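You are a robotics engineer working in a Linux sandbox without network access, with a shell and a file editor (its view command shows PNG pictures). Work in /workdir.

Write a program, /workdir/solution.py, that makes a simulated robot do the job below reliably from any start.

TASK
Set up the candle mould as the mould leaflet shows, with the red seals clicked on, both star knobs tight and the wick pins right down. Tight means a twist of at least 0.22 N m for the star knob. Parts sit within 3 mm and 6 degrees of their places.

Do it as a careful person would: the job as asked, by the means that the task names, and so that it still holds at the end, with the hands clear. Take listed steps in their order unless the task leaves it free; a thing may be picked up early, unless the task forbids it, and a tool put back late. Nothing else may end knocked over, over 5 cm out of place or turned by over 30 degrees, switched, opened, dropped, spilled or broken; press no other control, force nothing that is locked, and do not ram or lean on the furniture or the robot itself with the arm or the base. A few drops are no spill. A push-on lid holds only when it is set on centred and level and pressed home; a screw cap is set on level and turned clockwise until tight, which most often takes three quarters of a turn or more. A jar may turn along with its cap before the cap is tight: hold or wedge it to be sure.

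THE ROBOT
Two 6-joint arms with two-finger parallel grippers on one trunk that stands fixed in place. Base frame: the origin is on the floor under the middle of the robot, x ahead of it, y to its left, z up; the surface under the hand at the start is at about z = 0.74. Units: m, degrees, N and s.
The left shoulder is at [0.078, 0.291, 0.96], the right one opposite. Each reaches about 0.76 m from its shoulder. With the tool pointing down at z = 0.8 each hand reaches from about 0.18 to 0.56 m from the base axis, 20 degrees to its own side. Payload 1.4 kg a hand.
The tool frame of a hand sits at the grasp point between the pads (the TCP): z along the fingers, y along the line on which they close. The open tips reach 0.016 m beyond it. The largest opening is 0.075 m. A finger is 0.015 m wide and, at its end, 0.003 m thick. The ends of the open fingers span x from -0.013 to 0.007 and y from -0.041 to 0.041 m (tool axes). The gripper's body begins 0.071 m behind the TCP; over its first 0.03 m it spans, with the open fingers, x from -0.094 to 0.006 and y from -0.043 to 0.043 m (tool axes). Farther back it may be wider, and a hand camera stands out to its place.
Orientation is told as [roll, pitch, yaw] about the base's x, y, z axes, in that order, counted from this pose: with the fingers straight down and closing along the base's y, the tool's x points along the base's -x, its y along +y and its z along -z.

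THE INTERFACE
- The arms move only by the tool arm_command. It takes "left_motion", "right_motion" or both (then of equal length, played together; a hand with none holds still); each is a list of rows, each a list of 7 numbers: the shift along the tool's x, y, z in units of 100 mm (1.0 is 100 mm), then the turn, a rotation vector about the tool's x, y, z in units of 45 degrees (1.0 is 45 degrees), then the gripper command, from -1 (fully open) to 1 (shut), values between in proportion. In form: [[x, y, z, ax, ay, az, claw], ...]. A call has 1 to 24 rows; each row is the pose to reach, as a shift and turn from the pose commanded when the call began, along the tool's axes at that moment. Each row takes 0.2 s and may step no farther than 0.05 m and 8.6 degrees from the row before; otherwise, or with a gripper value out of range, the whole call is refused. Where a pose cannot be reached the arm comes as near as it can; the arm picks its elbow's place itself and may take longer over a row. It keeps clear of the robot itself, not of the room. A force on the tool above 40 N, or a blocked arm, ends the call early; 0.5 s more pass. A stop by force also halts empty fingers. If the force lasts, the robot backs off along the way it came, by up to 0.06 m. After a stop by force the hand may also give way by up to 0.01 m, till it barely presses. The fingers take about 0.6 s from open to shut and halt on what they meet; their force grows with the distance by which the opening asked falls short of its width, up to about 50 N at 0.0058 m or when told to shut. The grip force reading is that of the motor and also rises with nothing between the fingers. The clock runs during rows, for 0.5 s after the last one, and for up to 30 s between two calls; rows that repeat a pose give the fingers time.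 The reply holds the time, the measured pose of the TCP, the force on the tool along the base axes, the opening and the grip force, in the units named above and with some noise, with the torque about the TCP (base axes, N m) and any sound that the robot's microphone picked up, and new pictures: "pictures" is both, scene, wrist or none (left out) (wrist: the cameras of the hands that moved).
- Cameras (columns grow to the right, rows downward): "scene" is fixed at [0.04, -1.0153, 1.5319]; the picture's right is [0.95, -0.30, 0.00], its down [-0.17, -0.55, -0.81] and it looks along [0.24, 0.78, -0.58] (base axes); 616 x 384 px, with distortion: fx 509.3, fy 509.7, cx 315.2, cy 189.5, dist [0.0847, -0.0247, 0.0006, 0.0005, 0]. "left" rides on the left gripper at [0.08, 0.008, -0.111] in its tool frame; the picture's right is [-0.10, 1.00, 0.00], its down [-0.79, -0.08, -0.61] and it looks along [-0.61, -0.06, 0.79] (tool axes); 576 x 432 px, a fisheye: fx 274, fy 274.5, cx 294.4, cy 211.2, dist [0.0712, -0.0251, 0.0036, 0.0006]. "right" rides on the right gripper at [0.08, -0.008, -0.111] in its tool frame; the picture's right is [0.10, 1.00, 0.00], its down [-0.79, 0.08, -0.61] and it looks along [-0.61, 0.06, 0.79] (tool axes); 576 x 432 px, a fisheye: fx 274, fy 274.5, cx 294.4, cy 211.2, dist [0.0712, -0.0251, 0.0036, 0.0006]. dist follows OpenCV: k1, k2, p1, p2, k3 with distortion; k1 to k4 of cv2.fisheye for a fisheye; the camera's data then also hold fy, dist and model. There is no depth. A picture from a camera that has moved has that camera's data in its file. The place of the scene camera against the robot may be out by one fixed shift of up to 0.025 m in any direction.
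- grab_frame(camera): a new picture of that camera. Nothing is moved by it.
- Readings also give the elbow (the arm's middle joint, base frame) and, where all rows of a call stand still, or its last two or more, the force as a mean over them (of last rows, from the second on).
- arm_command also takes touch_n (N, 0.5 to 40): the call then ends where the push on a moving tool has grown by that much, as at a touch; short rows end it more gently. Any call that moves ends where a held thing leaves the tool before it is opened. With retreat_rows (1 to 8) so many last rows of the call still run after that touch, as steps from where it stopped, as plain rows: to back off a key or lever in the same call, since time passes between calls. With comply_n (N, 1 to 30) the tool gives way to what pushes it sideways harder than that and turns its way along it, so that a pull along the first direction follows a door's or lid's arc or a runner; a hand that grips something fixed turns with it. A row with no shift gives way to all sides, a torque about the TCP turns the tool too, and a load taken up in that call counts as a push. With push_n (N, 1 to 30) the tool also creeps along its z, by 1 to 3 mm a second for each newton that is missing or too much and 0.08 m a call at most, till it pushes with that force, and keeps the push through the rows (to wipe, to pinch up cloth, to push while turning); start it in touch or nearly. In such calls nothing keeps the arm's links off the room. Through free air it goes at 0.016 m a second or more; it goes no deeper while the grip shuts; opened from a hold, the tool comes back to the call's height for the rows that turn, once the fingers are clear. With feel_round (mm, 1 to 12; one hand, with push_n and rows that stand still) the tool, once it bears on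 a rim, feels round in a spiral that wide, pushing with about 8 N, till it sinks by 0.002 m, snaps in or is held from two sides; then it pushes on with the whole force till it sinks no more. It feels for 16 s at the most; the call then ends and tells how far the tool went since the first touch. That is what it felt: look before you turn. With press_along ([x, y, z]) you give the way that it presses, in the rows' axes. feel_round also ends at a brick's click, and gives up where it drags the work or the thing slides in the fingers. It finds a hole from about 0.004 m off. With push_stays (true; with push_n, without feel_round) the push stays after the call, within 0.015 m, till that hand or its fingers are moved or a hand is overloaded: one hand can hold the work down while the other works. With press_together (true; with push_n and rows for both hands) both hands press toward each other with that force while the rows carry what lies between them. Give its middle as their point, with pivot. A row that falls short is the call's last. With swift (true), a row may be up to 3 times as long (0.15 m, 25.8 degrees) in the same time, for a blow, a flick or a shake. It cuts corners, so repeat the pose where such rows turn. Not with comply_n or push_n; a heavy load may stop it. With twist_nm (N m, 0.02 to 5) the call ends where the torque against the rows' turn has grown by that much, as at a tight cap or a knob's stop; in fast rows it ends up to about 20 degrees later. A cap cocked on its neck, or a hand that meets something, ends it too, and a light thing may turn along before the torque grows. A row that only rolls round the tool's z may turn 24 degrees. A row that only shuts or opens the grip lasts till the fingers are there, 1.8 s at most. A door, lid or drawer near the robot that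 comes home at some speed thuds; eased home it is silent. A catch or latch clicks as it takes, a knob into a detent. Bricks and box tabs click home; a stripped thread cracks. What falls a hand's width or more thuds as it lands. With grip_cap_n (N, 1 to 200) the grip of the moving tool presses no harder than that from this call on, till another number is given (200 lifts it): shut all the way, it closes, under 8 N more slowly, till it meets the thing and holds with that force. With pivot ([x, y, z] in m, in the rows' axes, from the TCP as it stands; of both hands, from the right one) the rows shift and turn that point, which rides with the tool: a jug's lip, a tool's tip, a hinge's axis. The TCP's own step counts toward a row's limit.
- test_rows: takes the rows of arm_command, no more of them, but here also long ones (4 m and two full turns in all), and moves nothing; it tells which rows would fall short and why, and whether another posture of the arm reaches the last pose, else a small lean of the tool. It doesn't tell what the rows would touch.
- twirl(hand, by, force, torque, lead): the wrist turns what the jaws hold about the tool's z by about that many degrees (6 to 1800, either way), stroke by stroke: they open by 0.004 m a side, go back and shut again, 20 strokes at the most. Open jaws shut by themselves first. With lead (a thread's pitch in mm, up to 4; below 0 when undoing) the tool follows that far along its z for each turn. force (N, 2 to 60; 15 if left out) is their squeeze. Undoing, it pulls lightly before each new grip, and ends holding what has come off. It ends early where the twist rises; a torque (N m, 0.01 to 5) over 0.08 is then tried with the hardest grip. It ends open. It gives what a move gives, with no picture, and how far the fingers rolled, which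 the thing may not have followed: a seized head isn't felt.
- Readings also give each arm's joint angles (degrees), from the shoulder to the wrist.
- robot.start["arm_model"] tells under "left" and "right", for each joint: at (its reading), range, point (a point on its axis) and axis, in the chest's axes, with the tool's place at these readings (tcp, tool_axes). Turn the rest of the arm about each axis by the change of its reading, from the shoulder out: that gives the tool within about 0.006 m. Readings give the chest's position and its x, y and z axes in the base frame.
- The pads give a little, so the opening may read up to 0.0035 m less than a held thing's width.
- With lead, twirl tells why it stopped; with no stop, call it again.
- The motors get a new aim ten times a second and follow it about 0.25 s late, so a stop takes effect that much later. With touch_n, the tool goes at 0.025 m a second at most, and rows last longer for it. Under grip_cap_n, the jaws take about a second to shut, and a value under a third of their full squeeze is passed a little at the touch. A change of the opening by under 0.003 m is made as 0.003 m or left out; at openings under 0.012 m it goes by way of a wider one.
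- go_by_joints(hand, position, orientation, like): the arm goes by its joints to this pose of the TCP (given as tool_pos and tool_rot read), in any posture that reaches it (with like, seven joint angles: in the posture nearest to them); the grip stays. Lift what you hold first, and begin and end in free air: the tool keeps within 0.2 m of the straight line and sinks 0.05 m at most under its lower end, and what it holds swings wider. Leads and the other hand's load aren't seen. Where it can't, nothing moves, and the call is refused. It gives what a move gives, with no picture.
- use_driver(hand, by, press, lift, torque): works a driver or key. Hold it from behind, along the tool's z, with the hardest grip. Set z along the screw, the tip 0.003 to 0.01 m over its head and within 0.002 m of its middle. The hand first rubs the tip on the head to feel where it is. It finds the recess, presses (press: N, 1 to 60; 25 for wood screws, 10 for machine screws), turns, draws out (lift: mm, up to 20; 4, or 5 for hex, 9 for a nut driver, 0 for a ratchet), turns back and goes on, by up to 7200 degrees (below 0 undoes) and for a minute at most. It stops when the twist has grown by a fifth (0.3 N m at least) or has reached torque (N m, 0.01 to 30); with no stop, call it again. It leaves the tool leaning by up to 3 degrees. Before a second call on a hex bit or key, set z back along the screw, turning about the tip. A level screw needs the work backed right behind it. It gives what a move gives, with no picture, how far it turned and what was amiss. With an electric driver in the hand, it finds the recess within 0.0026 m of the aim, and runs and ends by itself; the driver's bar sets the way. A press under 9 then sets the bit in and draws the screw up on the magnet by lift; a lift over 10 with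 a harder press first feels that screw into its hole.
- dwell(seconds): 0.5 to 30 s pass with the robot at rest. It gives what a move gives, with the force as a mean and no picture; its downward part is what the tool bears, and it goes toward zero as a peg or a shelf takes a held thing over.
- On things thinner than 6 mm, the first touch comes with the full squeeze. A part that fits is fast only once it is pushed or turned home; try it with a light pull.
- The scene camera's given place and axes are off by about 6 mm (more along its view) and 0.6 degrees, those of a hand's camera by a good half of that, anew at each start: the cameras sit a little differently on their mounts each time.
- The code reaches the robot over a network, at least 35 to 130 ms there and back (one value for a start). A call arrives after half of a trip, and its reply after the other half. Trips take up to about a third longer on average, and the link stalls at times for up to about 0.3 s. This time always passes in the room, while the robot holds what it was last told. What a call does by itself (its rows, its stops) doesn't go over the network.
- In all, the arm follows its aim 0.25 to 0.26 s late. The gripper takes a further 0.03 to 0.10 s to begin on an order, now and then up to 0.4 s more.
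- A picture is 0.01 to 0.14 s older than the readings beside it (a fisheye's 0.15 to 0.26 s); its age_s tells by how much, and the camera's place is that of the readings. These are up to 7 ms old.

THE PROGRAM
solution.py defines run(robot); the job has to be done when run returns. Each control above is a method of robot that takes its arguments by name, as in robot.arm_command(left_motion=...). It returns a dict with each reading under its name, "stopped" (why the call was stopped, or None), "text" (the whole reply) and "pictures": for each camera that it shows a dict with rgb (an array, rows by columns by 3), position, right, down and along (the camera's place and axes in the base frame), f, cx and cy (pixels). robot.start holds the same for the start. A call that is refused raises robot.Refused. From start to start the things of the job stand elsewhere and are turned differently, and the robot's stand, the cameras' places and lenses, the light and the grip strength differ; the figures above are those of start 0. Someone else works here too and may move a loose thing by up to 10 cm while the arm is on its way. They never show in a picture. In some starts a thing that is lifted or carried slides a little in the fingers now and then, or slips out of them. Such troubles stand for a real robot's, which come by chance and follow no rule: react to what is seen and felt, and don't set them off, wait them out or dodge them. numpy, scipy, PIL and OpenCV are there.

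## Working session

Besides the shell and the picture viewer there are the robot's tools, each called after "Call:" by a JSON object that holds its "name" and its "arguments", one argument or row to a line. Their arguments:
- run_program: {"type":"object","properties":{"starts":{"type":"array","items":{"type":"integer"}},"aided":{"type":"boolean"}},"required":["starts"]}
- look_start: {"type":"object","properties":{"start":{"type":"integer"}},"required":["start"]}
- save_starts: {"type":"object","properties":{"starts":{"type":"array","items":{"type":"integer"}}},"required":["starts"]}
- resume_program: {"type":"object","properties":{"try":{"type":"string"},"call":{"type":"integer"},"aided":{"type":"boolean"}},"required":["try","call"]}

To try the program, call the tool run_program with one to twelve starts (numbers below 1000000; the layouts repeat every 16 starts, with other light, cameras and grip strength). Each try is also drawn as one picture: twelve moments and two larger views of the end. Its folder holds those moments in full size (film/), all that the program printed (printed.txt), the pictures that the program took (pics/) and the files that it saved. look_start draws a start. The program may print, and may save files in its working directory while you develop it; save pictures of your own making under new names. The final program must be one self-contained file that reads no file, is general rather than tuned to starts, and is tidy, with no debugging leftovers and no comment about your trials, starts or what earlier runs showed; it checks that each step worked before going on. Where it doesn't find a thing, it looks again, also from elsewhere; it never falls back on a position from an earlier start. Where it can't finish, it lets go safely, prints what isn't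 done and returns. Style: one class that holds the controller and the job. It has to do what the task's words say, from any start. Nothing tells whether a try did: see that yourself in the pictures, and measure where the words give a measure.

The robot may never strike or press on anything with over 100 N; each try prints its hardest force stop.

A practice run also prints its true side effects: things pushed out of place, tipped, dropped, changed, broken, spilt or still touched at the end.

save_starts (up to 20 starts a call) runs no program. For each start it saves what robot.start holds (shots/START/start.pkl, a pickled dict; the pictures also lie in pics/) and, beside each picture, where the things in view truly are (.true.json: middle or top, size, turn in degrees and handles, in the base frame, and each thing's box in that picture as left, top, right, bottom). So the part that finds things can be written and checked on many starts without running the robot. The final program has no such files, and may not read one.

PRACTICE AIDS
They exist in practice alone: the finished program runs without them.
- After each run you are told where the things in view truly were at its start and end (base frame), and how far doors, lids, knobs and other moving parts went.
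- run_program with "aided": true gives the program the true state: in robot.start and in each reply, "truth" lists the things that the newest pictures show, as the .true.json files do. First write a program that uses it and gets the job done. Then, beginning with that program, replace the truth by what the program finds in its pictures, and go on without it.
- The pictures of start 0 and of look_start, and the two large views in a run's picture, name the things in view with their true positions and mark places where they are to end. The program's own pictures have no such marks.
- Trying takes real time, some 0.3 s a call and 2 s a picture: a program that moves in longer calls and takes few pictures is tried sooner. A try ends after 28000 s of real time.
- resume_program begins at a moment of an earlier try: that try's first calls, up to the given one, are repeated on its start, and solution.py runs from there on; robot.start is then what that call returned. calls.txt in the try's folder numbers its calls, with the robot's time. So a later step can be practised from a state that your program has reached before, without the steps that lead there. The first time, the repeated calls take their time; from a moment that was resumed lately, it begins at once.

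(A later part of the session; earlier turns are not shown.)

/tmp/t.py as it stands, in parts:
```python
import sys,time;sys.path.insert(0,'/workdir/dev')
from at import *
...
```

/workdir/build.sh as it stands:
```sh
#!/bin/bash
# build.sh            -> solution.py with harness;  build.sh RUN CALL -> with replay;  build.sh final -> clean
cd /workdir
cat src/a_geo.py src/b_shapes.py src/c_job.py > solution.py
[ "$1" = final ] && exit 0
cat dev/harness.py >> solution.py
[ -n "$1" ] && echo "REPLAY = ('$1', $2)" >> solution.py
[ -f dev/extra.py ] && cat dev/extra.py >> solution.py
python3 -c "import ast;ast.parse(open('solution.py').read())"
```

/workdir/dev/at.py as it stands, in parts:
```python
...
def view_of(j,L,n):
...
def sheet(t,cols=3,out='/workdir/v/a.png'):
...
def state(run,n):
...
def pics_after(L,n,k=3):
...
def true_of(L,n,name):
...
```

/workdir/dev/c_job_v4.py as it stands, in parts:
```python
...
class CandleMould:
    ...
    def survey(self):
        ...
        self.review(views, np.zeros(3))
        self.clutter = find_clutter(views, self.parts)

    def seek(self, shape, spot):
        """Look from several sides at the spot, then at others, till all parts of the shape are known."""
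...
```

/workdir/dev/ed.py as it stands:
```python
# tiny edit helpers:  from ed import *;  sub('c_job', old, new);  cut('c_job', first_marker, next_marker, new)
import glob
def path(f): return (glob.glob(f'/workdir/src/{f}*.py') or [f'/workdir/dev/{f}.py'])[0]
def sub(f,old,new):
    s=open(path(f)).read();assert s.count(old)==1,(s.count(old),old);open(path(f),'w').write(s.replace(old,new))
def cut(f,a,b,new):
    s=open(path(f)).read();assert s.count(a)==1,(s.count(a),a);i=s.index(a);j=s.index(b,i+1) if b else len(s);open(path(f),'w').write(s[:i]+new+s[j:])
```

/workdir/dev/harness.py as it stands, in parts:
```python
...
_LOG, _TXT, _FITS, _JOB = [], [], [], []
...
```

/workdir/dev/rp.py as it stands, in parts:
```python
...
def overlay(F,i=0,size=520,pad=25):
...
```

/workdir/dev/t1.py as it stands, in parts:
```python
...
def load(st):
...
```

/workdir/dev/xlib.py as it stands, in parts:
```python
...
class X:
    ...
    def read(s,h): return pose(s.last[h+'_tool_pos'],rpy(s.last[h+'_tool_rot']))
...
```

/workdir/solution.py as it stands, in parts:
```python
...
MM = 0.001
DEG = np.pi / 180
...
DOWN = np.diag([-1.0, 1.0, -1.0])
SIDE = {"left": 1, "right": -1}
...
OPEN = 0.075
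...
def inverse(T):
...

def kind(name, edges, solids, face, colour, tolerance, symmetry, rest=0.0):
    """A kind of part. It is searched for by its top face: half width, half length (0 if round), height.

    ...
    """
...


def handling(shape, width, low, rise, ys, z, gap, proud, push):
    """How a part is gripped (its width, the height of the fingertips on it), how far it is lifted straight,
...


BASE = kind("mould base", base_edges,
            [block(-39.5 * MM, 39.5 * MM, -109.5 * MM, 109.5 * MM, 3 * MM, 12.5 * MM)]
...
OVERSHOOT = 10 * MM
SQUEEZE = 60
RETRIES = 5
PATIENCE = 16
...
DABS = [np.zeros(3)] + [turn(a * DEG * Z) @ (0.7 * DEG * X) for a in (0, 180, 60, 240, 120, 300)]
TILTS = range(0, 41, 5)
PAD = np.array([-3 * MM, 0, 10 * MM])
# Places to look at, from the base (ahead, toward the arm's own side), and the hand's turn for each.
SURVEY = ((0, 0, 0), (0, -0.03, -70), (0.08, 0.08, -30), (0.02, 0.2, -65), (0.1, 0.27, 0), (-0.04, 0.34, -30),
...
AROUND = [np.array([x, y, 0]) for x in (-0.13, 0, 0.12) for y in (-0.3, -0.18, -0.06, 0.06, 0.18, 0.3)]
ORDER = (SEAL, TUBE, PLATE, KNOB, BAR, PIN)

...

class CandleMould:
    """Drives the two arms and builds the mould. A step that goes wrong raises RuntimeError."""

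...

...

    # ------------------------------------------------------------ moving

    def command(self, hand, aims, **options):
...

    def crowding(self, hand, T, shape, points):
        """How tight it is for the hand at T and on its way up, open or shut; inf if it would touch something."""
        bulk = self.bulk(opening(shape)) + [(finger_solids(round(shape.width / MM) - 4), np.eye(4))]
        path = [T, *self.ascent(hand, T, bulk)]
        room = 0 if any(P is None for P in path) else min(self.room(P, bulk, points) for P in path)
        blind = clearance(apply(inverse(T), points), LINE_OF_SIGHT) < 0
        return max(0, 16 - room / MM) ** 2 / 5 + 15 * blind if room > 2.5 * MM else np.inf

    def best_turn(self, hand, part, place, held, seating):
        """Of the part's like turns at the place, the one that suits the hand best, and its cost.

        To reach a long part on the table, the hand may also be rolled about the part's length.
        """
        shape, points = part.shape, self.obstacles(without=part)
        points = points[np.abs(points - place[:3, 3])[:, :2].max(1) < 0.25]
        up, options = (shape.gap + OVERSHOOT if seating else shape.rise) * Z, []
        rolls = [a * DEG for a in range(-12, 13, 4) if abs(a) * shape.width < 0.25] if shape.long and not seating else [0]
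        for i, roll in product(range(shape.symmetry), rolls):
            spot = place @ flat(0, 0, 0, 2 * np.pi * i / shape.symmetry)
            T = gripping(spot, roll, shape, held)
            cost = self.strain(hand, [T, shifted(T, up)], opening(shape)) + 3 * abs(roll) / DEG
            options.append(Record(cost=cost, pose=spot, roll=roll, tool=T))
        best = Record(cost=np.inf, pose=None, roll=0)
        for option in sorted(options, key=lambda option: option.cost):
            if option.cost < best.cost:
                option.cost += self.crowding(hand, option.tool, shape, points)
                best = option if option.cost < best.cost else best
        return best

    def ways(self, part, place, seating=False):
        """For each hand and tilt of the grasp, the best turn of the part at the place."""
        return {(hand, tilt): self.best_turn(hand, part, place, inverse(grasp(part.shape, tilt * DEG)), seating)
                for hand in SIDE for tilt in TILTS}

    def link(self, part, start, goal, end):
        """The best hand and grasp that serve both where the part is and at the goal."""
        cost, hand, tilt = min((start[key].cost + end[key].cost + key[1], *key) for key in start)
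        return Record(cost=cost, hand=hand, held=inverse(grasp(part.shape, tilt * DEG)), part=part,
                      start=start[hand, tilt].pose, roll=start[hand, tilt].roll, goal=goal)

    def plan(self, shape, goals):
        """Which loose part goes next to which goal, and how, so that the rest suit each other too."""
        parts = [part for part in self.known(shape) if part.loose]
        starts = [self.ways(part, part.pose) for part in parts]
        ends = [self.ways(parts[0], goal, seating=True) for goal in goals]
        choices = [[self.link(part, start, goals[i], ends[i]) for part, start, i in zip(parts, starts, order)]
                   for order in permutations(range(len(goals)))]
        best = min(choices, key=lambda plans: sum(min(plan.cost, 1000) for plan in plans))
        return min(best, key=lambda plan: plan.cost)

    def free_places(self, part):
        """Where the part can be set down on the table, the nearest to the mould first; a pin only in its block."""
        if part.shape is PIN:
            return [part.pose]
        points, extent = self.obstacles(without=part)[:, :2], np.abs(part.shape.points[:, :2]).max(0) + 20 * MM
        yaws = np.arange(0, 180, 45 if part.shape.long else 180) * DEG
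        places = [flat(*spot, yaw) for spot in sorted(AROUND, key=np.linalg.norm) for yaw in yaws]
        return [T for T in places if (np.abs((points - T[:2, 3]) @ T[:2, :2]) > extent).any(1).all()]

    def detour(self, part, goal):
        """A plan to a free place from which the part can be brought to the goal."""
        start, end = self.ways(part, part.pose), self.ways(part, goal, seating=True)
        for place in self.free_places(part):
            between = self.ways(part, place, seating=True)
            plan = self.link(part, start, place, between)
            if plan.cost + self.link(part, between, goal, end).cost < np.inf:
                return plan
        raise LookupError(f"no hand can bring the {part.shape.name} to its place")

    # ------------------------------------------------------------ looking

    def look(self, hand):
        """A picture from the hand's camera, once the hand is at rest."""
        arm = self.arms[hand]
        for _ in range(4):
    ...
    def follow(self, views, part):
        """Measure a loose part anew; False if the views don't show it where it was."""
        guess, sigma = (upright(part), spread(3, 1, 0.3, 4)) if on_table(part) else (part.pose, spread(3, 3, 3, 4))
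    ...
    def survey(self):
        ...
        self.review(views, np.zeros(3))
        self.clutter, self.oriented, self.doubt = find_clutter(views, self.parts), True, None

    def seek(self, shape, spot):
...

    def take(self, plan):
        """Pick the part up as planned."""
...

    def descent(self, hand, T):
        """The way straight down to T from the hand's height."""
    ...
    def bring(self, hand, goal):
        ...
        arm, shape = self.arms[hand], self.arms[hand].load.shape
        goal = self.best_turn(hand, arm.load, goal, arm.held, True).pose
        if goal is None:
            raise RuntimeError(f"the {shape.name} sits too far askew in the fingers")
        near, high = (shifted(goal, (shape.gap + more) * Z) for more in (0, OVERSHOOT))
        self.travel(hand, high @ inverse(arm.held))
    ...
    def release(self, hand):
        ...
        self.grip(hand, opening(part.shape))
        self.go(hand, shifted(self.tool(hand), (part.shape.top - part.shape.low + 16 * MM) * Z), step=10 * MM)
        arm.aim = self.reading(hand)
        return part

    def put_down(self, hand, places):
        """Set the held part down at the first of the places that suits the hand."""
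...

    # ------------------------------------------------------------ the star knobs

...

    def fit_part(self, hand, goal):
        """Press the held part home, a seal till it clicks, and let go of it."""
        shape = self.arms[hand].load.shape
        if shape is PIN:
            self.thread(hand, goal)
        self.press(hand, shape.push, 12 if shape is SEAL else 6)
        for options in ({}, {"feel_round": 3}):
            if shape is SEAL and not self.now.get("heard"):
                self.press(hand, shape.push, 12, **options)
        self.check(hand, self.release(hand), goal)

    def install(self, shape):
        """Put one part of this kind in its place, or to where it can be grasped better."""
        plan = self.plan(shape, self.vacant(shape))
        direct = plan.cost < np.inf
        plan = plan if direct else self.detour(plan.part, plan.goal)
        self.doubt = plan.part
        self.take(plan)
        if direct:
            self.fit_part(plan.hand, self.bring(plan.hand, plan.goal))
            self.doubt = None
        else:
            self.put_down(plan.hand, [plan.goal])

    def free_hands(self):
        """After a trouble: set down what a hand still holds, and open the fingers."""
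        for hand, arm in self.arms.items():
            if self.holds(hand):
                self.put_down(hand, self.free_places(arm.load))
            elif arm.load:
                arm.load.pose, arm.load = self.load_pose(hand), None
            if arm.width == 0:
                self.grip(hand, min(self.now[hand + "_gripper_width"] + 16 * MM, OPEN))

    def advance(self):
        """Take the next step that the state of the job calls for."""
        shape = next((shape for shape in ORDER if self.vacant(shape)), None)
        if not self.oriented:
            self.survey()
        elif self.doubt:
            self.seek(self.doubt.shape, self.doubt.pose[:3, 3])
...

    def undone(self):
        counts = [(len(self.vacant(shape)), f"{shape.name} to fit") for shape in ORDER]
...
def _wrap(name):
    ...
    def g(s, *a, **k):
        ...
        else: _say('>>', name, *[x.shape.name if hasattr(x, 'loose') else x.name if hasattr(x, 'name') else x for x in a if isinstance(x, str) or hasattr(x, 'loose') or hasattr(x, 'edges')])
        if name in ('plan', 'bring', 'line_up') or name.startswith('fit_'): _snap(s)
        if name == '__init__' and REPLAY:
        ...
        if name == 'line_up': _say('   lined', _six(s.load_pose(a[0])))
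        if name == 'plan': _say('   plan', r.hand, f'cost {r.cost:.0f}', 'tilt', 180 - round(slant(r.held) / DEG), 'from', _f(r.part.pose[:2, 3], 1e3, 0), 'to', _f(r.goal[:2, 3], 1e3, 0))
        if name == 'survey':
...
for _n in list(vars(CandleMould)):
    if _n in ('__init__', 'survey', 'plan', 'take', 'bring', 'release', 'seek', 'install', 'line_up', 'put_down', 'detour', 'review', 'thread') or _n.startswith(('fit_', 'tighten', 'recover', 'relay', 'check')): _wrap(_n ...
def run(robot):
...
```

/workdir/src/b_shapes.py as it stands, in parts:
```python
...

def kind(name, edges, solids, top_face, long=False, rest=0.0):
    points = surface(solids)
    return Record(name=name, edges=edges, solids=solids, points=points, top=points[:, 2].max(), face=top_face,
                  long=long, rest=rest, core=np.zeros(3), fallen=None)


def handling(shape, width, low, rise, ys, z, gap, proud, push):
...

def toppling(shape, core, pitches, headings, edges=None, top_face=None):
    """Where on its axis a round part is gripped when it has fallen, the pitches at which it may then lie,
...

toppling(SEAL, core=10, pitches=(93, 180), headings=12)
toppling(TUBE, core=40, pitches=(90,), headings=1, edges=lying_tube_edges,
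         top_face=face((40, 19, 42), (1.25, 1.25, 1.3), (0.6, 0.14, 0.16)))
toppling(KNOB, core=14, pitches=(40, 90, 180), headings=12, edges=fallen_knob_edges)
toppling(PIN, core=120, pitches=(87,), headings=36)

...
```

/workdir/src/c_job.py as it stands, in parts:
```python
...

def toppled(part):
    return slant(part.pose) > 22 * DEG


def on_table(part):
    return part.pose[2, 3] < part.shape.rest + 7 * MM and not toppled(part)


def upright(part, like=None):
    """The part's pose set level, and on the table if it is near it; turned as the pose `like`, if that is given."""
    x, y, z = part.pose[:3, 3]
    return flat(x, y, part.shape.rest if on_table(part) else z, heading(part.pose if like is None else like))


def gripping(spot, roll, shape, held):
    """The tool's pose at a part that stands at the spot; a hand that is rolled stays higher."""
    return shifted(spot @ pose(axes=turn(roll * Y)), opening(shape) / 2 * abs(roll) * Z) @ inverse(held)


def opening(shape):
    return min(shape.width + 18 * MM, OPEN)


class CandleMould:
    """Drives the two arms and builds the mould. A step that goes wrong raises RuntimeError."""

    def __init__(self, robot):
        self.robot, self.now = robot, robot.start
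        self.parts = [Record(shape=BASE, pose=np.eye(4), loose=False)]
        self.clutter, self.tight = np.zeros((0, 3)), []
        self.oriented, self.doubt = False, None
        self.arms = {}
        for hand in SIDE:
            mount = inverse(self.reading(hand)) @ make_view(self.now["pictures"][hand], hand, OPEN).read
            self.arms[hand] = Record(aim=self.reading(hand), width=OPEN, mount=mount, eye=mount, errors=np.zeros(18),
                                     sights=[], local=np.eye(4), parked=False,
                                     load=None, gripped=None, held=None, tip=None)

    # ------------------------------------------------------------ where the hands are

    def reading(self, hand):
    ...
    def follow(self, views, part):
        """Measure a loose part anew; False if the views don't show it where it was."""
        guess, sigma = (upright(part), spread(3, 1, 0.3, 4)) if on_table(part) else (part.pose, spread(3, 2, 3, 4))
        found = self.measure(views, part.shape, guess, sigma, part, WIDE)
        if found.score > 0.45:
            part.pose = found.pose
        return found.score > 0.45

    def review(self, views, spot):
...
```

```bash
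cd /workdir && for f in a_geo b_shapes c_job; do cp src/$f.py dev/${f}_v5.py; done && cat > /tmp/e1.py <<'EOF'
import sys;sys.path.insert(0,'/workdir/dev')
from ed import *
cut('b_shapes','def kind(','def handling(','''def kind(name, edges, solids, top_face, long=False, rest=0.0):
    return Record(name=name, edges=edges, solids=solids, points=surface(solids), face=top_face, long=long, rest=rest,
                  corners=np.vstack([body.corners for body in solids]), core=np.zeros(3), pitches=np.zeros(1), fallen=None)


''')
cut('b_shapes','def toppling(','BASE = kind(','''def toppling(shape, core, pitches, leeway, headings, edges=None, top_face=None):
    """Where on its axis a round part is gripped when it has fallen, the pitches at which it may lie, how far
    off one of them it may be set down, from how many headings it is fitted, and how it looks."""
    shape.core, shape.pitches = core * MM * Z, np.array((0, *pitches)) * DEG
    shape.fallen = Record(leeway=leeway * DEG, headings=headings, edges=edges or shape.edges, face=top_face or shape.face)


def lying(shape, pitch):
    """The pose of a part that touches the table at this pitch, with its core over the origin."""
    axes = turn(pitch * Y)
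    return pose((-axes[0] @ shape.core, 0, -(shape.corners @ axes[2]).min()), axes)


def fallen_poses(shape, spot):
    return [spot @ flat(0, 0, 0, yaw) @ lying(shape, pitch) for pitch in shape.pitches[1:]
            for yaw in np.linspace(0, 2 * np.pi, shape.fallen.headings if pitch < 3 else 1, endpoint=False)]


''')
sub('b_shapes','pitches=(93, 180), headings','pitches=(93, 180), leeway=18, headings')
sub('b_shapes','pitches=(90,), headings','pitches=(90,), leeway=18, headings')
sub('b_shapes','pitches=(40, 90, 180), headings','pitches=(40, 90, 180), leeway=16, headings')
sub('b_shapes','pitches=(87,), headings','pitches=(87,), leeway=40, headings')

sub('c_job','''SQUEEZE = 60
''','''SQUEEZE, PINCH = 60, 12
''')
sub('c_job','''TILTS = range(0, 41, 5)
''','''TILTS = range(0, 41, 5)
USUAL_TILT = 15 * DEG
''')
sub('c_job','''ORDER = (SEAL''','''SPOTS = sorted(product(np.arange(-3, 4) * 0.05, np.arange(-7, 8) * 0.05), key=np.linalg.norm)
# Nearer to the robot than this there is no table.
TABLE_EDGE = 0.24
ORDER = (SEAL''')
cut('c_job','def toppled(','class CandleMould','''def toppled(part):
    return slant(part.pose) > 20 * DEG


def on_table(part):
    return apply(part.pose, part.shape.corners)[:, 2].min() < part.shape.rest + 7 * MM


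def settled(part):
    """The part's pose at the pitch at which it rests, unless it leans; on the table if it is near it."""
    shape, T = part.shape, part.pose
    change, across = min(shape.pitches - slant(T), key=abs), np.cross(Z, T[:3, 2]) + 1e-9 * X
    if abs(change) < 12 * DEG or not toppled(part):
        T = turned(T, change * across / np.linalg.norm(across), core(part))
    height = apply(T, shape.corners)[:, 2].min() - (0 if toppled(part) else shape.rest)
    return shifted(T, -height * Z) if on_table(part) else T


def displacement(part, start):
    """The shift and level turn that have taken the part from the pose `start` to where it is."""
    now, column = settled(part), 1 if part.shape.long else 2
    a, b = (complex(*T[:2, column]) for T in (start, now))
    yaw = np.angle(b / a) if abs(a) > 0.3 else 0
    return flat(*apply(now, part.shape.core), yaw) @ pose(-apply(start, part.shape.core))


def gripping(spot, roll, shape, held):
    """The tool's pose at a part that stands at the spot; a hand that is rolled stays higher."""
    return shifted(spot @ pose(axes=turn(roll * Y)), opening(shape) / 2 * abs(roll) * Z) @ inverse(held)


def astride(point, pad, yaw, tilt):
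    """The tool's pose with its point `pad` at the point, or just above it; None if the table is in the way."""
    axes = pointing(yaw, tilt)
    T, corners = pose(point - axes @ pad, axes), np.vstack([body.corners for body in hand_solids(0) + CAMERA_BODY])
    lift = max(0, (0.8 * MM + 0.07 * np.abs(corners[:, 0]) - apply(T, corners)[:, 2]).max())
    return shifted(T, lift * Z) if lift < 4.5 * MM else None


def upright_tilt(held):
    """The tilt of the hand at which the part that it holds is upright."""
    return np.arctan2(-held[0, 2], -held[2, 2])


def reach_down(part, T):
    """How far the fingertips of a hand at T lie below the part's top."""
    return apply(part.pose, part.shape.corners)[:, 2].max() - apply(T, finger_solids(0)[0].corners)[:, 2].min()


def opening(shape):
    return min(shape.width + 18 * MM, OPEN)


''')
sub('c_job','''    # ------------------------------------------------------------ moving
''','''    def ahead(self, points):
        """How far the points lie ahead of the robot."""
        return apply(ROUGH_MOULD @ inverse(twist(self.arms["right"].errors[:6])), points)[..., 0]

    # ------------------------------------------------------------ moving
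''')
cut('c_job','    def crowding(','    def ways(','''    def crowding(self, hand, T, shape, points):
        """How tight it is for the hand at T and on its way up, open or shut; inf if it would touch something."""
        bulk = self.bulk(opening(shape)) + [(finger_solids(round(shape.width / MM) - 4), np.eye(4))]
        path, points = [T, *self.ascent(hand, T, bulk)], points[np.abs(points - T[:3, 3])[:, :2].max(1) < 0.25]
        room = -np.inf if any(P is None for P in path) else min(self.room(P, bulk, points) for P in path)
        blind = clearance(apply(inverse(T), points), LINE_OF_SIGHT) < 0
        needed = -1.5 * MM if self.arms[hand].load else 2.5 * MM
        return max(0, 16 - room / MM) ** 2 / 5 + 15 * blind if room > needed else np.inf

    def cheapest(self, part, options, lift):
        """The option that costs least, once the strain and the crowding at its tool poses are added."""
        points, best = self.obstacles(without=part), Record(cost=np.inf)
        for option in options:
            poses = [shifted(T, up * Z) for T in option.tools for up in (0, lift)]
            option.cost += self.strain(option.hand, poses, opening(part.shape))
        for option in sorted(options, key=lambda option: option.cost):
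            if option.cost < best.cost:
                option.cost += sum(self.crowding(option.hand, T, part.shape, points) for T in option.tools)
                best = option if option.cost < best.cost else best
        return best

    def best_turn(self, hand, part, place, held, seating):
        """Of the part's like turns at the place, the one that suits the hand best.

        To reach a long part on the table, the hand may also be rolled about the part's length.
        """
        shape = part.shape
        spots = [place @ flat(0, 0, 0, yaw * DEG) for yaw in range(0, 360, 180 if shape.long else 15)]
        rolls = [a * DEG for a in range(-12, 13, 4) if abs(a) * shape.width < 0.25] if shape.long and not seating else [0]
        options = [Record(cost=3 * abs(roll) / DEG, hand=hand, part=part, pose=spot, roll=roll,
                          tools=[gripping(spot, roll, shape, held)]) for spot, roll in product(spots, rolls)]
        return self.cheapest(part, options, shape.gap + OVERSHOOT if seating else shape.rise)

''')
cut('c_job','    def link(','    # ------------------------------------------------------------ looking','''    def link(self, part, start, goal, end):
        """The best hand and grasp that serve both where the part is and at the goal."""
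        cost, key = min((start[key].cost + end[key].cost + key[1], key) for key in start)
        return Record(cost=cost, part=part, pick=start[key], goal=goal)

    def plan(self, shape, goals):
        """Which loose part goes next to which goal, and how, so that the rest suit each other too."""
        parts = [part for part in self.known(shape) if part.loose]
        starts = [self.ways(part, settled(part)) for part in parts]
        ends = [self.ways(parts[0], goal, seating=True) for goal in goals]
        choices = [[self.link(part, start, goals[i], ends[i]) for part, start, i in zip(parts, starts, order)]
                   for order in permutations(range(len(goals)))]
        best = min(choices, key=lambda plans: sum(min(plan.cost, 1000) for plan in plans))
        return min(best, key=lambda plan: plan.cost)

    def free_places(self, part, yaws):
        """Where the part can be set down on the table, standing or lying; the nearest to the mould first."""
        shape, points = part.shape, self.obstacles(without=part)[:, :2]
        extent = np.max([np.abs(apply(lying(shape, pitch), shape.corners)[:, :2]).max(0) for pitch in shape.pitches], axis=0)
        places = [flat(*spot, 0, yaw * DEG) for spot, yaw in product(SPOTS, yaws)]
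        return [T for T in places if self.ahead(apply(T, np.array([(1, 1, 0), (1, -1, 0), (-1, 1, 0), (-1, -1, 0)])
                                                      * (*extent, 0))).min() > TABLE_EDGE
                and (np.abs((points - T[:2, 3]) @ T[:2, :2]) > extent + 20 * MM).any(1).all()]

    def detour(self, part, goal):
        """A plan to a free place from which the part can be brought to the goal."""
        start, end = self.ways(part, settled(part)), self.ways(part, goal, seating=True)
        for place in self.free_places(part, range(0, 180, 45 if part.shape.long else 180))[:40]:
            between = self.ways(part, place, seating=True)
            plan = self.link(part, start, place, between)
            if plan.cost + self.link(part, between, goal, end).cost < np.inf:
                return plan
        raise LookupError(f"no hand can bring the {part.shape.name} to its place")

    def pick_fallen(self, part):
        """The best grasp across a fallen part: the hand leans as far as it can toward the part's upper end."""
        shape, start, options = part.shape, settled(part), []
        ends = [start, turned(start, np.pi * start[:3, 0], apply(start, shape.core))] if shape is TUBE else [start]
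        for hand, T in product(SIDE, ends):
            yaws = np.arctan2(T[1, 2], T[0, 2]) + np.arange(0, 360, 180 if slant(T) < 175 * DEG else 15) * DEG
            tools = [astride(apply(T, shape.core), PAD, yaw, tilt * DEG) for yaw, tilt in product(yaws, range(-57, 60, 4))]
            options += [Record(cost=2 * abs(upright_tilt(inverse(tool) @ T) - USUAL_TILT / 2) / DEG, hand=hand, part=part,
                               pose=T, roll=0, tools=[tool]) for tool in tools if tool is not None]
        pick = self.cheapest(part, options, shape.rise)
        if pick.cost == np.inf:
            raise LookupError(f"no hand can reach the fallen {shape.name}")
        return pick

    def landing(self, hand, pitches):
        """Where to set the held part down, at the lowest of the pitches that the hand's tilt allows.

        Unless that is the end of it, the hand needs room there to tilt the other way as well.
        """
        part, held = self.arms[hand].load, self.arms[hand].held
        shape, options, places = part.shape, [], self.free_places(part, range(0, 360, 30))
        upright = upright_tilt(held)
        for pitch, way, share in product(pitches, (1, -1), (0, 0.5, 1, -0.5, -1)):
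            off = share * shape.fallen.leeway if shape.fallen and (pitch or shape is not PIN) else 0
            tilts = [upright - way * (pitch + off)] + ([-way * 31 * DEG] if pitch else [USUAL_TILT] * (shape is PIN))
            point, pad = apply(lying(shape, pitch), shape.core), apply(held, shape.core)
            tools = [astride(point, pad, 90 * DEG if shape.long else 0, tilt) for tilt in tilts]
            if all(T is not None for T in tools) and (off or not share) and (pitch or way > 0):
                options += [Record(cost=(3 * pitch + 2 * abs(off)) / DEG + 30 * np.linalg.norm(place[:2, 3]), hand=hand,
                                   pitch=pitch, tools=[place @ T for T in tools]) for place in places]
        return self.cheapest(part, options, 20 * MM)

''')
sub('c_job','''        guess, sigma = (upright(part), spread(3, 1, 0.3, 4)) if on_table(part) else (part.pose, spread(3, 2, 3, 4))
        found = self.measure(views, part.shape, guess, sigma, part, WIDE)
        if found.score > 0.45:
            part.pose = found.pose
        return found.score > 0.45
''','''        guess, sigma = (settled(part), spread(3, 1, 0.3, 4)) if on_table(part) else (part.pose, spread(3, 2, 3, 4))
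        found = self.measure(views, part.shape, guess, spread(3, 1, 3, 6) if toppled(part) else sigma, part, WIDE)
        if found.score > 0.45 and found.seen > 20:
            part.pose = found.pose
        return found.score > 0.45 or found.seen <= 20
''')
sub('c_job','''        """Measure a loose part anew; False if the views don't show it where it was."""''','''        """Measure a loose part anew; False if the views show that it is not where it was."""''')
sub('c_job','''        self.clutter, self.oriented, self.doubt = find_clutter(views, self.parts), True, None
''','''        clutter = find_clutter(views, self.parts)
        self.clutter, self.oriented, self.doubt = clutter[self.ahead(clutter) > TABLE_EDGE], True, None
''')
cut('c_job','    def take(self','    def descent(','''    def take(self, pick):
        """Pick the part up as planned."""
        hand, arm, part, shape = pick.hand, self.arms[pick.hand], pick.part, pick.part.shape
        self.doubt, part.pose = part, pick.pose
        self.make_way(hand)
        self.travel(hand, self.ascent(hand, shifted(pick.tools[0], 30 * MM * Z), self.bulk(opening(shape)))[-1])
        self.grip(hand, opening(shape))
        for _ in range(2):
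            if not self.follow([self.look(hand)], part):
                raise RuntimeError(f"the {shape.name} is not where it was")
            T = displacement(part, pick.pose) @ pick.tools[0]
            if self.ease(hand, T) < -1 * DEG:
                raise RuntimeError(f"the {shape.name} is out of this grasp's reach")
            self.catch_up(hand)
            self.go(hand, *self.descent(hand, shifted(T, (reach_down(part, T) + 12 * MM) * Z)), step=20 * MM)
        self.go(hand, shifted(T, 4 * MM * Z), step=5 * MM, touch_n=12)
        self.catch_up(hand)
        self.go(hand, T, step=2 * MM)
        if not 0.7 * shape.width < self.grip(hand, 0, grip_cap_n=SQUEEZE) < shape.width + 3 * MM:
            raise RuntimeError(f"the fingers missed the {shape.name}")
        arm.load, arm.tip = part, None
        arm.gripped = arm.held = inverse(self.tool(hand)) @ settled(part) @ pose(axes=turn(pick.roll * Y))
        self.go(hand, shifted(T, (shape.rise if on_table(part) or toppled(part) else shape.gap) * Z), step=6 * MM)
        if not toppled(part):
            self.measure_load(self.look(hand))

''')
sub('c_job','''        goal = self.best_turn(hand, arm.load, goal, arm.held, True).pose
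        if goal is None:
            raise RuntimeError(f"the {shape.name} sits too far askew in the fingers")
        near, high''','''        best = self.best_turn(hand, arm.load, goal, arm.held, True)
        if best.cost == np.inf:
            raise RuntimeError(f"the {shape.name} sits too far askew in the fingers")
        goal = best.pose
        near, high''')
sub('c_job','''        self.go(hand, shifted(self.tool(hand), (part.shape.top - part.shape.low + 16 * MM) * Z), step=10 * MM)
''','''        T = self.tool(hand)
        self.go(hand, shifted(T, (reach_down(part, T) + 16 * MM) * Z), step=10 * MM)
''')
cut('c_job','    def put_down(','    # ------------------------------------------------------------ the star knobs','''    def touch_down(self, hand, T):
        """Lower the held part onto the table, toward the tool pose T; a pin is left free to turn in the fingers."""
        arm = self.arms[hand]
        depth = self.lowest(T, self.bulk(0, arm.load.shape, arm.held))
        self.travel(hand, shifted(T, (20 * MM - depth) * Z))
        if arm.load.shape is PIN:
            self.grip(hand, 0, grip_cap_n=PINCH)
        self.catch_up(hand)
        for _ in range(2):
            self.move(hand, [shifted(T, -3 * MM * Z)], step=3 * MM, touch_n=4)

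    def put_down(self, hand):
        """Set the held part down at a free place, or else where it was taken from."""
        arm = self.arms[hand]
        best = self.landing(hand, arm.load.shape.pitches[arm.load.shape is PIN:])
        self.touch_down(hand, best.tools[0] if best.cost < np.inf else arm.load.pose @ inverse(arm.held))
        self.release(hand)

    def swivel(self, hand, start, end):
        """Stand the held pin on its tip, and turn the hand about the pin's head from one tool pose to the other."""
        arm = self.arms[hand]
        self.touch_down(hand, start)
        pin, T = self.load_pose(hand), self.tool(hand)
        self.go(hand, shifted(end, (T - start)[:3, 3]), push_n=3, press_along=(T[:3, :3].T @ -Z).tolist())
        self.grip(hand, 0, grip_cap_n=SQUEEZE)
        T = self.tool(hand)
        arm.gripped = arm.held = inverse(T) @ shifted(pin, apply(T @ arm.held - pin, PIN.core))
        self.go(hand, shifted(T, 25 * MM * Z), step=6 * MM)
        self.measure_load(self.look(hand))

    def check(self, hand, part, goal):
        """See that the part sits at its goal; a second look is from a little higher."""
        limits = np.array([2.5, 2.5, 2 if part.shape is PIN else 3]) * MM
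        for _ in range(2):
            view = self.look(hand)
            self.take_bearing(view)
            found = self.measure([view], part.shape, goal, spread(0.6, 3, 2, 2), part, WIDE[1:])
            miss = np.abs(apply(found.pose - goal, part.shape.core))
            if found.score > 0.4 and (miss < limits).all() and slant(found.pose) < 4.5 * DEG:
                part.pose, part.loose = goal, False
                return
            higher = self.leaned(hand, shifted(view.tool, 20 * MM * Z))
            if higher is not None:
                self.move(hand, [higher])
        if part.loose:
            part.pose = found.pose
        raise RuntimeError(f"the {part.shape.name} does not sit right")

''')
cut('c_job','    def fit_part(','    def undone(','''    def fit_part(self, hand, goal):
        """Bring the held part to its goal, press it home, a seal till it clicks, and let go of it."""
        shape, goal = self.arms[hand].load.shape, self.bring(hand, goal)
        if shape is PIN:
            self.thread(hand, goal)
        self.press(hand, shape.push, 12 if shape is SEAL else 6)
        if shape is SEAL and not self.now.get("heard"):
            self.press(hand, shape.push, 12, feel_round=3)
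        self.check(hand, self.release(hand), goal)
        self.doubt = None

    def install(self, shape):
        """Put one part of this kind in its place, or to where it can be grasped better."""
        plan = self.plan(shape, self.vacant(shape))
        direct = plan.cost < np.inf
        plan = plan if direct else self.detour(plan.part, plan.goal)
        hand, arm = plan.pick.hand, self.arms[plan.pick.hand]
        self.take(plan.pick)
        if direct:
            self.fit_part(hand, plan.goal)
        elif shape is not PIN:
            best = self.best_turn(hand, plan.part, plan.goal, arm.held, True)
            if best.cost < np.inf:
                self.touch_down(hand, best.tools[0])
                self.release(hand)

    def turn_over(self, part):
        """Set a fallen part down nearer to upright. A pin can't stand, so it is righted in the fingers and fitted."""
        pick = self.pick_fallen(part)
        self.take(pick)
        best = self.landing(pick.hand, [0]) if part.shape is PIN else Record(cost=np.inf)
        if best.cost == np.inf:
            self.put_down(pick.hand)
        else:
            self.swivel(pick.hand, *best.tools)
            self.fit_part(pick.hand, self.vacant(PIN)[0])

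    def free_hands(self):
        """Set down what a hand still holds, and open the fingers."""
        for hand, arm in self.arms.items():
            if self.holds(hand):
                self.put_down(hand)
            elif arm.load:
                arm.load.pose, arm.load = self.load_pose(hand), None
            if arm.width == 0:
                self.grip(hand, min(self.now[hand + "_gripper_width"] + 16 * MM, OPEN))

    def advance(self):
        """Take the next step that the state of the job calls for."""
        shape = next((shape for shape in ORDER if self.vacant(shape)), None)
        fallen = [part for part in self.known(shape) if toppled(part)]
        if not self.oriented:
            self.survey()
        elif self.doubt:
            self.seek(self.doubt.shape, core(self.doubt))
        elif not self.vacant(KNOB) and len(self.tight) < len(POSTS):
            self.fit_knob(self.known(KNOB)[len(self.tight)])
        elif self.missing(shape):
            self.seek(shape, np.zeros(3))
        elif fallen:
            self.turn_over(fallen[0])
        else:
            self.install(shape)

''')
sub('harness',"""        if name in ('plan', 'bring', 'line_up')""","""        if name in ('plan', 'bring', 'line_up', 'seek', 'turn_over', 'swivel')""")
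sub('harness',"""_say('   plan', r.hand, f'cost {r.cost:.0f}', 'tilt', 180 - round(slant(r.held) / DEG), 'from', _f(r.part.pose[:2, 3], 1e3, 0), 'to', _f(r.goal[:2, 3], 1e3, 0))""",
"""_say('   plan', f'cost {r.cost:.0f}', *((r.pick.hand, 'tilt', 180 - round(slant(r.pick.tools[0]) / DEG)) if r.pick.cost < np.inf else ()), 'from', _f(r.part.pose[:2, 3], 1e3, 0), 'to', _f(r.goal[:2, 3], 1e3, 0))
        if name in ('pick_fallen', 'landing'): _say('   plan', name, f'cost {r.cost:.0f}', *((r.hand, round(getattr(r, 'pitch', 0) / DEG), *[_f(T[:3, 3], 1e3, 0) + _f(Rotation.from_matrix(T[:3, :3] @ DOWN).as_euler('ZYX'), 1 / DEG, 0) for T in r.tools]) if r.cost < np.inf else ()))
        if name == 'seek':
            for p in s.known(a[0]): _say('   plan found', p.loose, _f(core(p), 1e3, 0), f'slant {slant(p.pose) / DEG:.0f} az {np.arctan2(p.pose[1, 2], p.pose[0, 2]) / DEG:.0f}')""")
sub('harness',"'review', 'thread')","'review', 'thread', 'turn_over', 'swivel', 'pick_fallen', 'landing')")
EOF
python3 /tmp/e1.py && ./build.sh && grep -n "\.top\b\|upright(\|symmetry" src/*.py dev/*.py /tmp/t.py | grep -v _v[0-9] ; cat dev/feas.py; python3 -m pyflakes solution.py 2>&1 | head
```

```text
dev/t3.py:16:            o.append(f"[{sc:.2f} {f.score:.2f} b{f.blur:.1f} "+(f"{np.round(d[i]*1e3,1)}"+(f" y{((heading(f.pose)/DEG-tr[i]['yaw']+(90 if shape.symmetry==2 else 0))+180/shape.symmetry)%(360/shape.symmetry)-180/shape.symmetry:.1f}" if shape.symmetry<24 else '') if d and np.linalg.norm(d[i])<.02 else 'X')+']')
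/tmp/t.py:15:        print('   found',np.round(apply(p.pose,shape.top/2*Z)*1e3),'slant %.0f az %.0f'%(slant(p.pose)/DEG,np.arctan2(p.pose[1,2],p.pose[0,2])/DEG),'%.2f/%d'%(F.r.score,F.r.seen),'alt',alt)
# planner feasibility on true layouts
import sys,time;sys.path.insert(0,'/workdir/dev')
from rp import *
from lay import layout
NAMES={'mould seal':SEAL,'mould tube':TUBE,'pouring plate':PLATE,'star knob':KNOB,'wick bar':BAR,'wick pin':PIN,'pin block':STAND}
def job(s):
    L=layout(s);b=[t for t in L if t['name']=='mould base'];b=b[0]['centre'] if b else (.435,-.075)
    j=object.__new__(CandleMould);j.parts=[Record(shape=BASE,pose=np.eye(4),loose=False)];j.clutter=np.zeros((0,3));j.arms={}
    for h in SIDE:
        e=np.zeros(18);e[:2]=.435-b[0],-.15-b[1];j.arms[h]=Record(errors=e,local=np.eye(4),load=None,held=None)
    for t in L:
        if t['name'] in NAMES:
            sh=NAMES[t['name']];j.parts.append(Record(shape=sh,loose=True,pose=flat(t['centre'][0]-b[0],t['centre'][1]-b[1],.006*(sh is PIN),(t['yaw']+90)*DEG)))
    return j,b
if __name__=='__main__':
  for s in eval(sys.argv[1]):
    j,b=job(s);o=[];t0=time.time()
    for sh in (SEAL,TUBE,PLATE,KNOB,BAR,PIN):
        goals=list(sh.places)
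        while goals and any(p.shape is sh and p.loose for p in j.parts):
            p=j.plan(sh,goals);o.append(f"{sh.name.split()[-1]}:{p.hand[0]}{180-round(slant(p.held)/DEG)}{"%+.0f"%(p.roll/DEG) if p.roll else ""}/{p.cost:.0f}")
            p.part.pose,p.part.loose=p.goal,False;goals=[g for g in goals if g is not p.goal]
    print(s,b[:2],' '.join(o),f'{time.time()-t0:.0f}s',flush=True)
python3.13: No module named pyflakes
```

```bash
cd /workdir && cat > /tmp/e2.py <<'EOF'
import sys;sys.path.insert(0,'/workdir/dev')
from ed import *
cut('c_job','        guess, sigma = (settled(part)','        if found.score > 0.45 and found.seen','''        sigma = spread(3, 1 if on_table(part) else 2, 0.3 if on_table(part) and not toppled(part) else 3, 4)
        found = self.measure(views, part.shape, settled(part), sigma, part, WIDE)
''')
sub('feas','''{p.hand[0]}{180-round(slant(p.held)/DEG)}{"%+.0f"%(p.roll/DEG) if p.roll else ""}/{p.cost:.0f}")''','''{p.pick.hand[0]}{180-round(slant(p.pick.tools[0])/DEG)}{"%+.0f"%(p.pick.roll/DEG) if p.pick.roll else ""}/{p.cost:.0f}" if p.cost<np.inf else sh.name+":INF")''')
EOF
python3 /tmp/e2.py; sed -i 's/shape.top\/2\*Z/shape.corners[:,2].max()\/2*Z/' /tmp/t.py; cp /tmp/t.py dev/topple.py
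cat > /tmp/t2.py <<'EOF'
import sys,time;sys.path.insert(0,'/workdir/dev')
from at import *
t=[]
for run,shape,n0 in (('024_start34',TUBE,112),('023_start17',TUBE,0)):
    if n0==0: 
        txt=open(f'/workdir/runs/{run}/log.txt').read().split('\n');i=[k for k,l in enumerate(txt) if l.startswith('>> seek')][-1 if shape is TUBE else 0];n0=int(next(l for l in txt[i:] if l.startswith('#')).split()[0][1:])
    j,L=state(run,n0)
    for a in j.arms.values(): a.load=None
    ns=pics_after(L,n0,3);V=[view_of(j,L,n) for n in ns]
    print(run,ns,true_of(L,ns[-1],shape.name))
    t+=[v.rgb[...,::-1] for v in V]
sheet(t,3)
EOF
python3 /tmp/t2.py
```

```text
024_start34 [115, 117, 119] [([184.0, 79.0, 25.0], 70.0, 90), ([161.0, 34.0, 40.0], 73.0, 0)]
023_start17 [125, 127, 129] [([91.0, -10.0, 25.0], -90.0, 90), ([162.0, 188.0, 40.0], 69.0, 0)]
```

View /workdir/v/a.png

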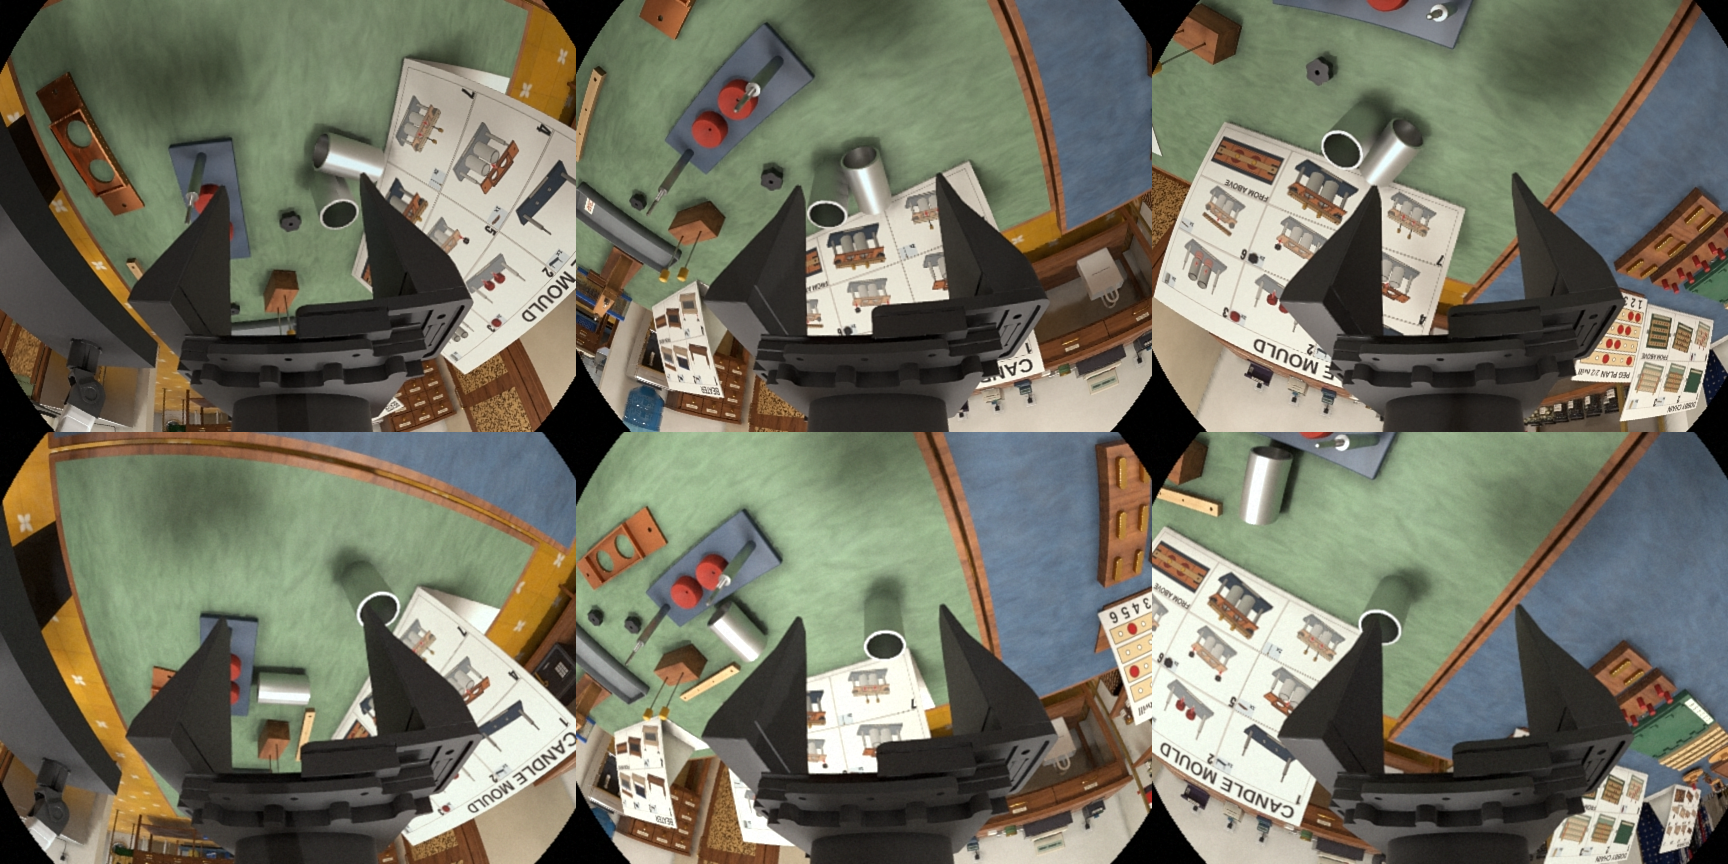

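```bash
cd /workdir && cat > /tmp/t2.py <<'EOF'
import sys,time;sys.path.insert(0,'/workdir/dev')
from at import *
t=[]
for run,n0,c,yaw in (('024_start34',112,(184,79),70),('023_start17',125,(91,-10),-90)):
    j,L=state(run,n0)
    for a in j.arms.values(): a.load=None
    j.parts=[p for p in j.parts if not(p.shape is TUBE and p.loose)]
    ns=pics_after(L,n0,3);V=[view_of(j,L,n) for n in ns]
    print([(np.round(S[:2,3]*1e3),round(heading(S)/DEG)) for S in search(V,TUBE.fallen.face,WORK_AREA,5)])
    rp._KEEP=True;rp._FITS.clear()
    fs=[j.measure(V,TUBE,flat(c[0]*MM,c[1]*MM,0,a*DEG)@lying(TUBE,90*DEG),spread(5,1,1,10),None,WIDE) for a in range(0,180,15)]
    k=np.argmax([f.score for f in fs]);F=rp._FITS[k];print(k,F.r.score,apply(F.r.pose,TUBE.core)*1e3,np.arctan2(F.r.pose[1,2],F.r.pose[0,2])/DEG)
    t+=[overlay(F,i,400,12) for i in range(3)]
    for v in V:
        u=project(v,apply(inverse(v.camera)@F.r.pose,TUBE.core))
    P=flat(*apply(F.r.pose,TUBE.core)[:2],0,np.arctan2(F.r.pose[1,2],F.r.pose[0,2]))
    for v in V:
        pts=apply(P,[(0,y*MM,.047) for y in range(-24,25,6)]);c=sample(v.colour,project(v,apply(inverse(v.camera),pts))[None])[0]
        print(np.round(c[:,1],1),np.round(c[:,0]/c[:,1],2),np.round(c[:,2]/c[:,1],2))
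sheet(t,3)
EOF
python3 /tmp/t2.py
```

```text
[(array([238., 170.]), 87), (array([ 222., -130.]), 87), (array([238.,  90.]), -87), (array([246., -50.]), 0), (array([20., 82.]), -90)]
10 0.5375787242449964 [183.27  81.12  26.72] 160.09344450095728
[1.  1.1 1.4 2.  2.  1.4 1.1 0.9 0.6] [1.19 1.2  1.18 1.05 1.06 1.16 1.17 1.08 1.1 ] [1.13 1.17 1.23 1.3  1.3  1.24 1.21 1.07 1.1 ]
[1.  1.1 1.2 1.7 1.9 1.4 1.1 0.8 0.8] [1.19 1.19 1.2  1.13 1.06 1.18 1.18 1.16 1.05] [1.13 1.15 1.2  1.25 1.29 1.23 1.19 1.12 1.06]
[0.9 1.1 1.2 1.5 1.9 1.7 1.1 0.9 0.8] [1.02 1.2  1.19 1.16 1.05 1.13 1.18 1.17 1.13] [1.03 1.15 1.18 1.24 1.29 1.26 1.21 1.16 1.13]
[(array([94., -6.]), 0), (array([238., 166.]), 87), (array([ 218., -126.]), 87), (array([230.,  50.]), 75), (array([230., -54.]), -24)]
1 0.5149104937850052 [91.74 -7.54 25.02] 0.6911376734528437
[0.9 1.  1.4 1.5 1.7 1.7 1.5 1.2 1. ] [1.   1.11 1.16 1.13 1.13 1.13 1.13 1.17 1.19] [0.97 1.1  1.23 1.26 1.28 1.28 1.25 1.2  1.17]
[1.  1.  1.  1.2 1.5 1.5 1.5 1.3 1. ] [1.01 1.02 1.14 1.19 1.16 1.16 1.16 1.18 1.19] [1.   1.   1.14 1.23 1.26 1.27 1.28 1.22 1.17]
[1.  1.  1.  1.3 1.6 1.6 1.5 1.1 0.8] [1.   1.03 1.2  1.18 1.14 1.15 1.15 1.2  1.2 ] [1.   1.02 1.15 1.21 1.28 1.28 1.24 1.17 1.14]
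```

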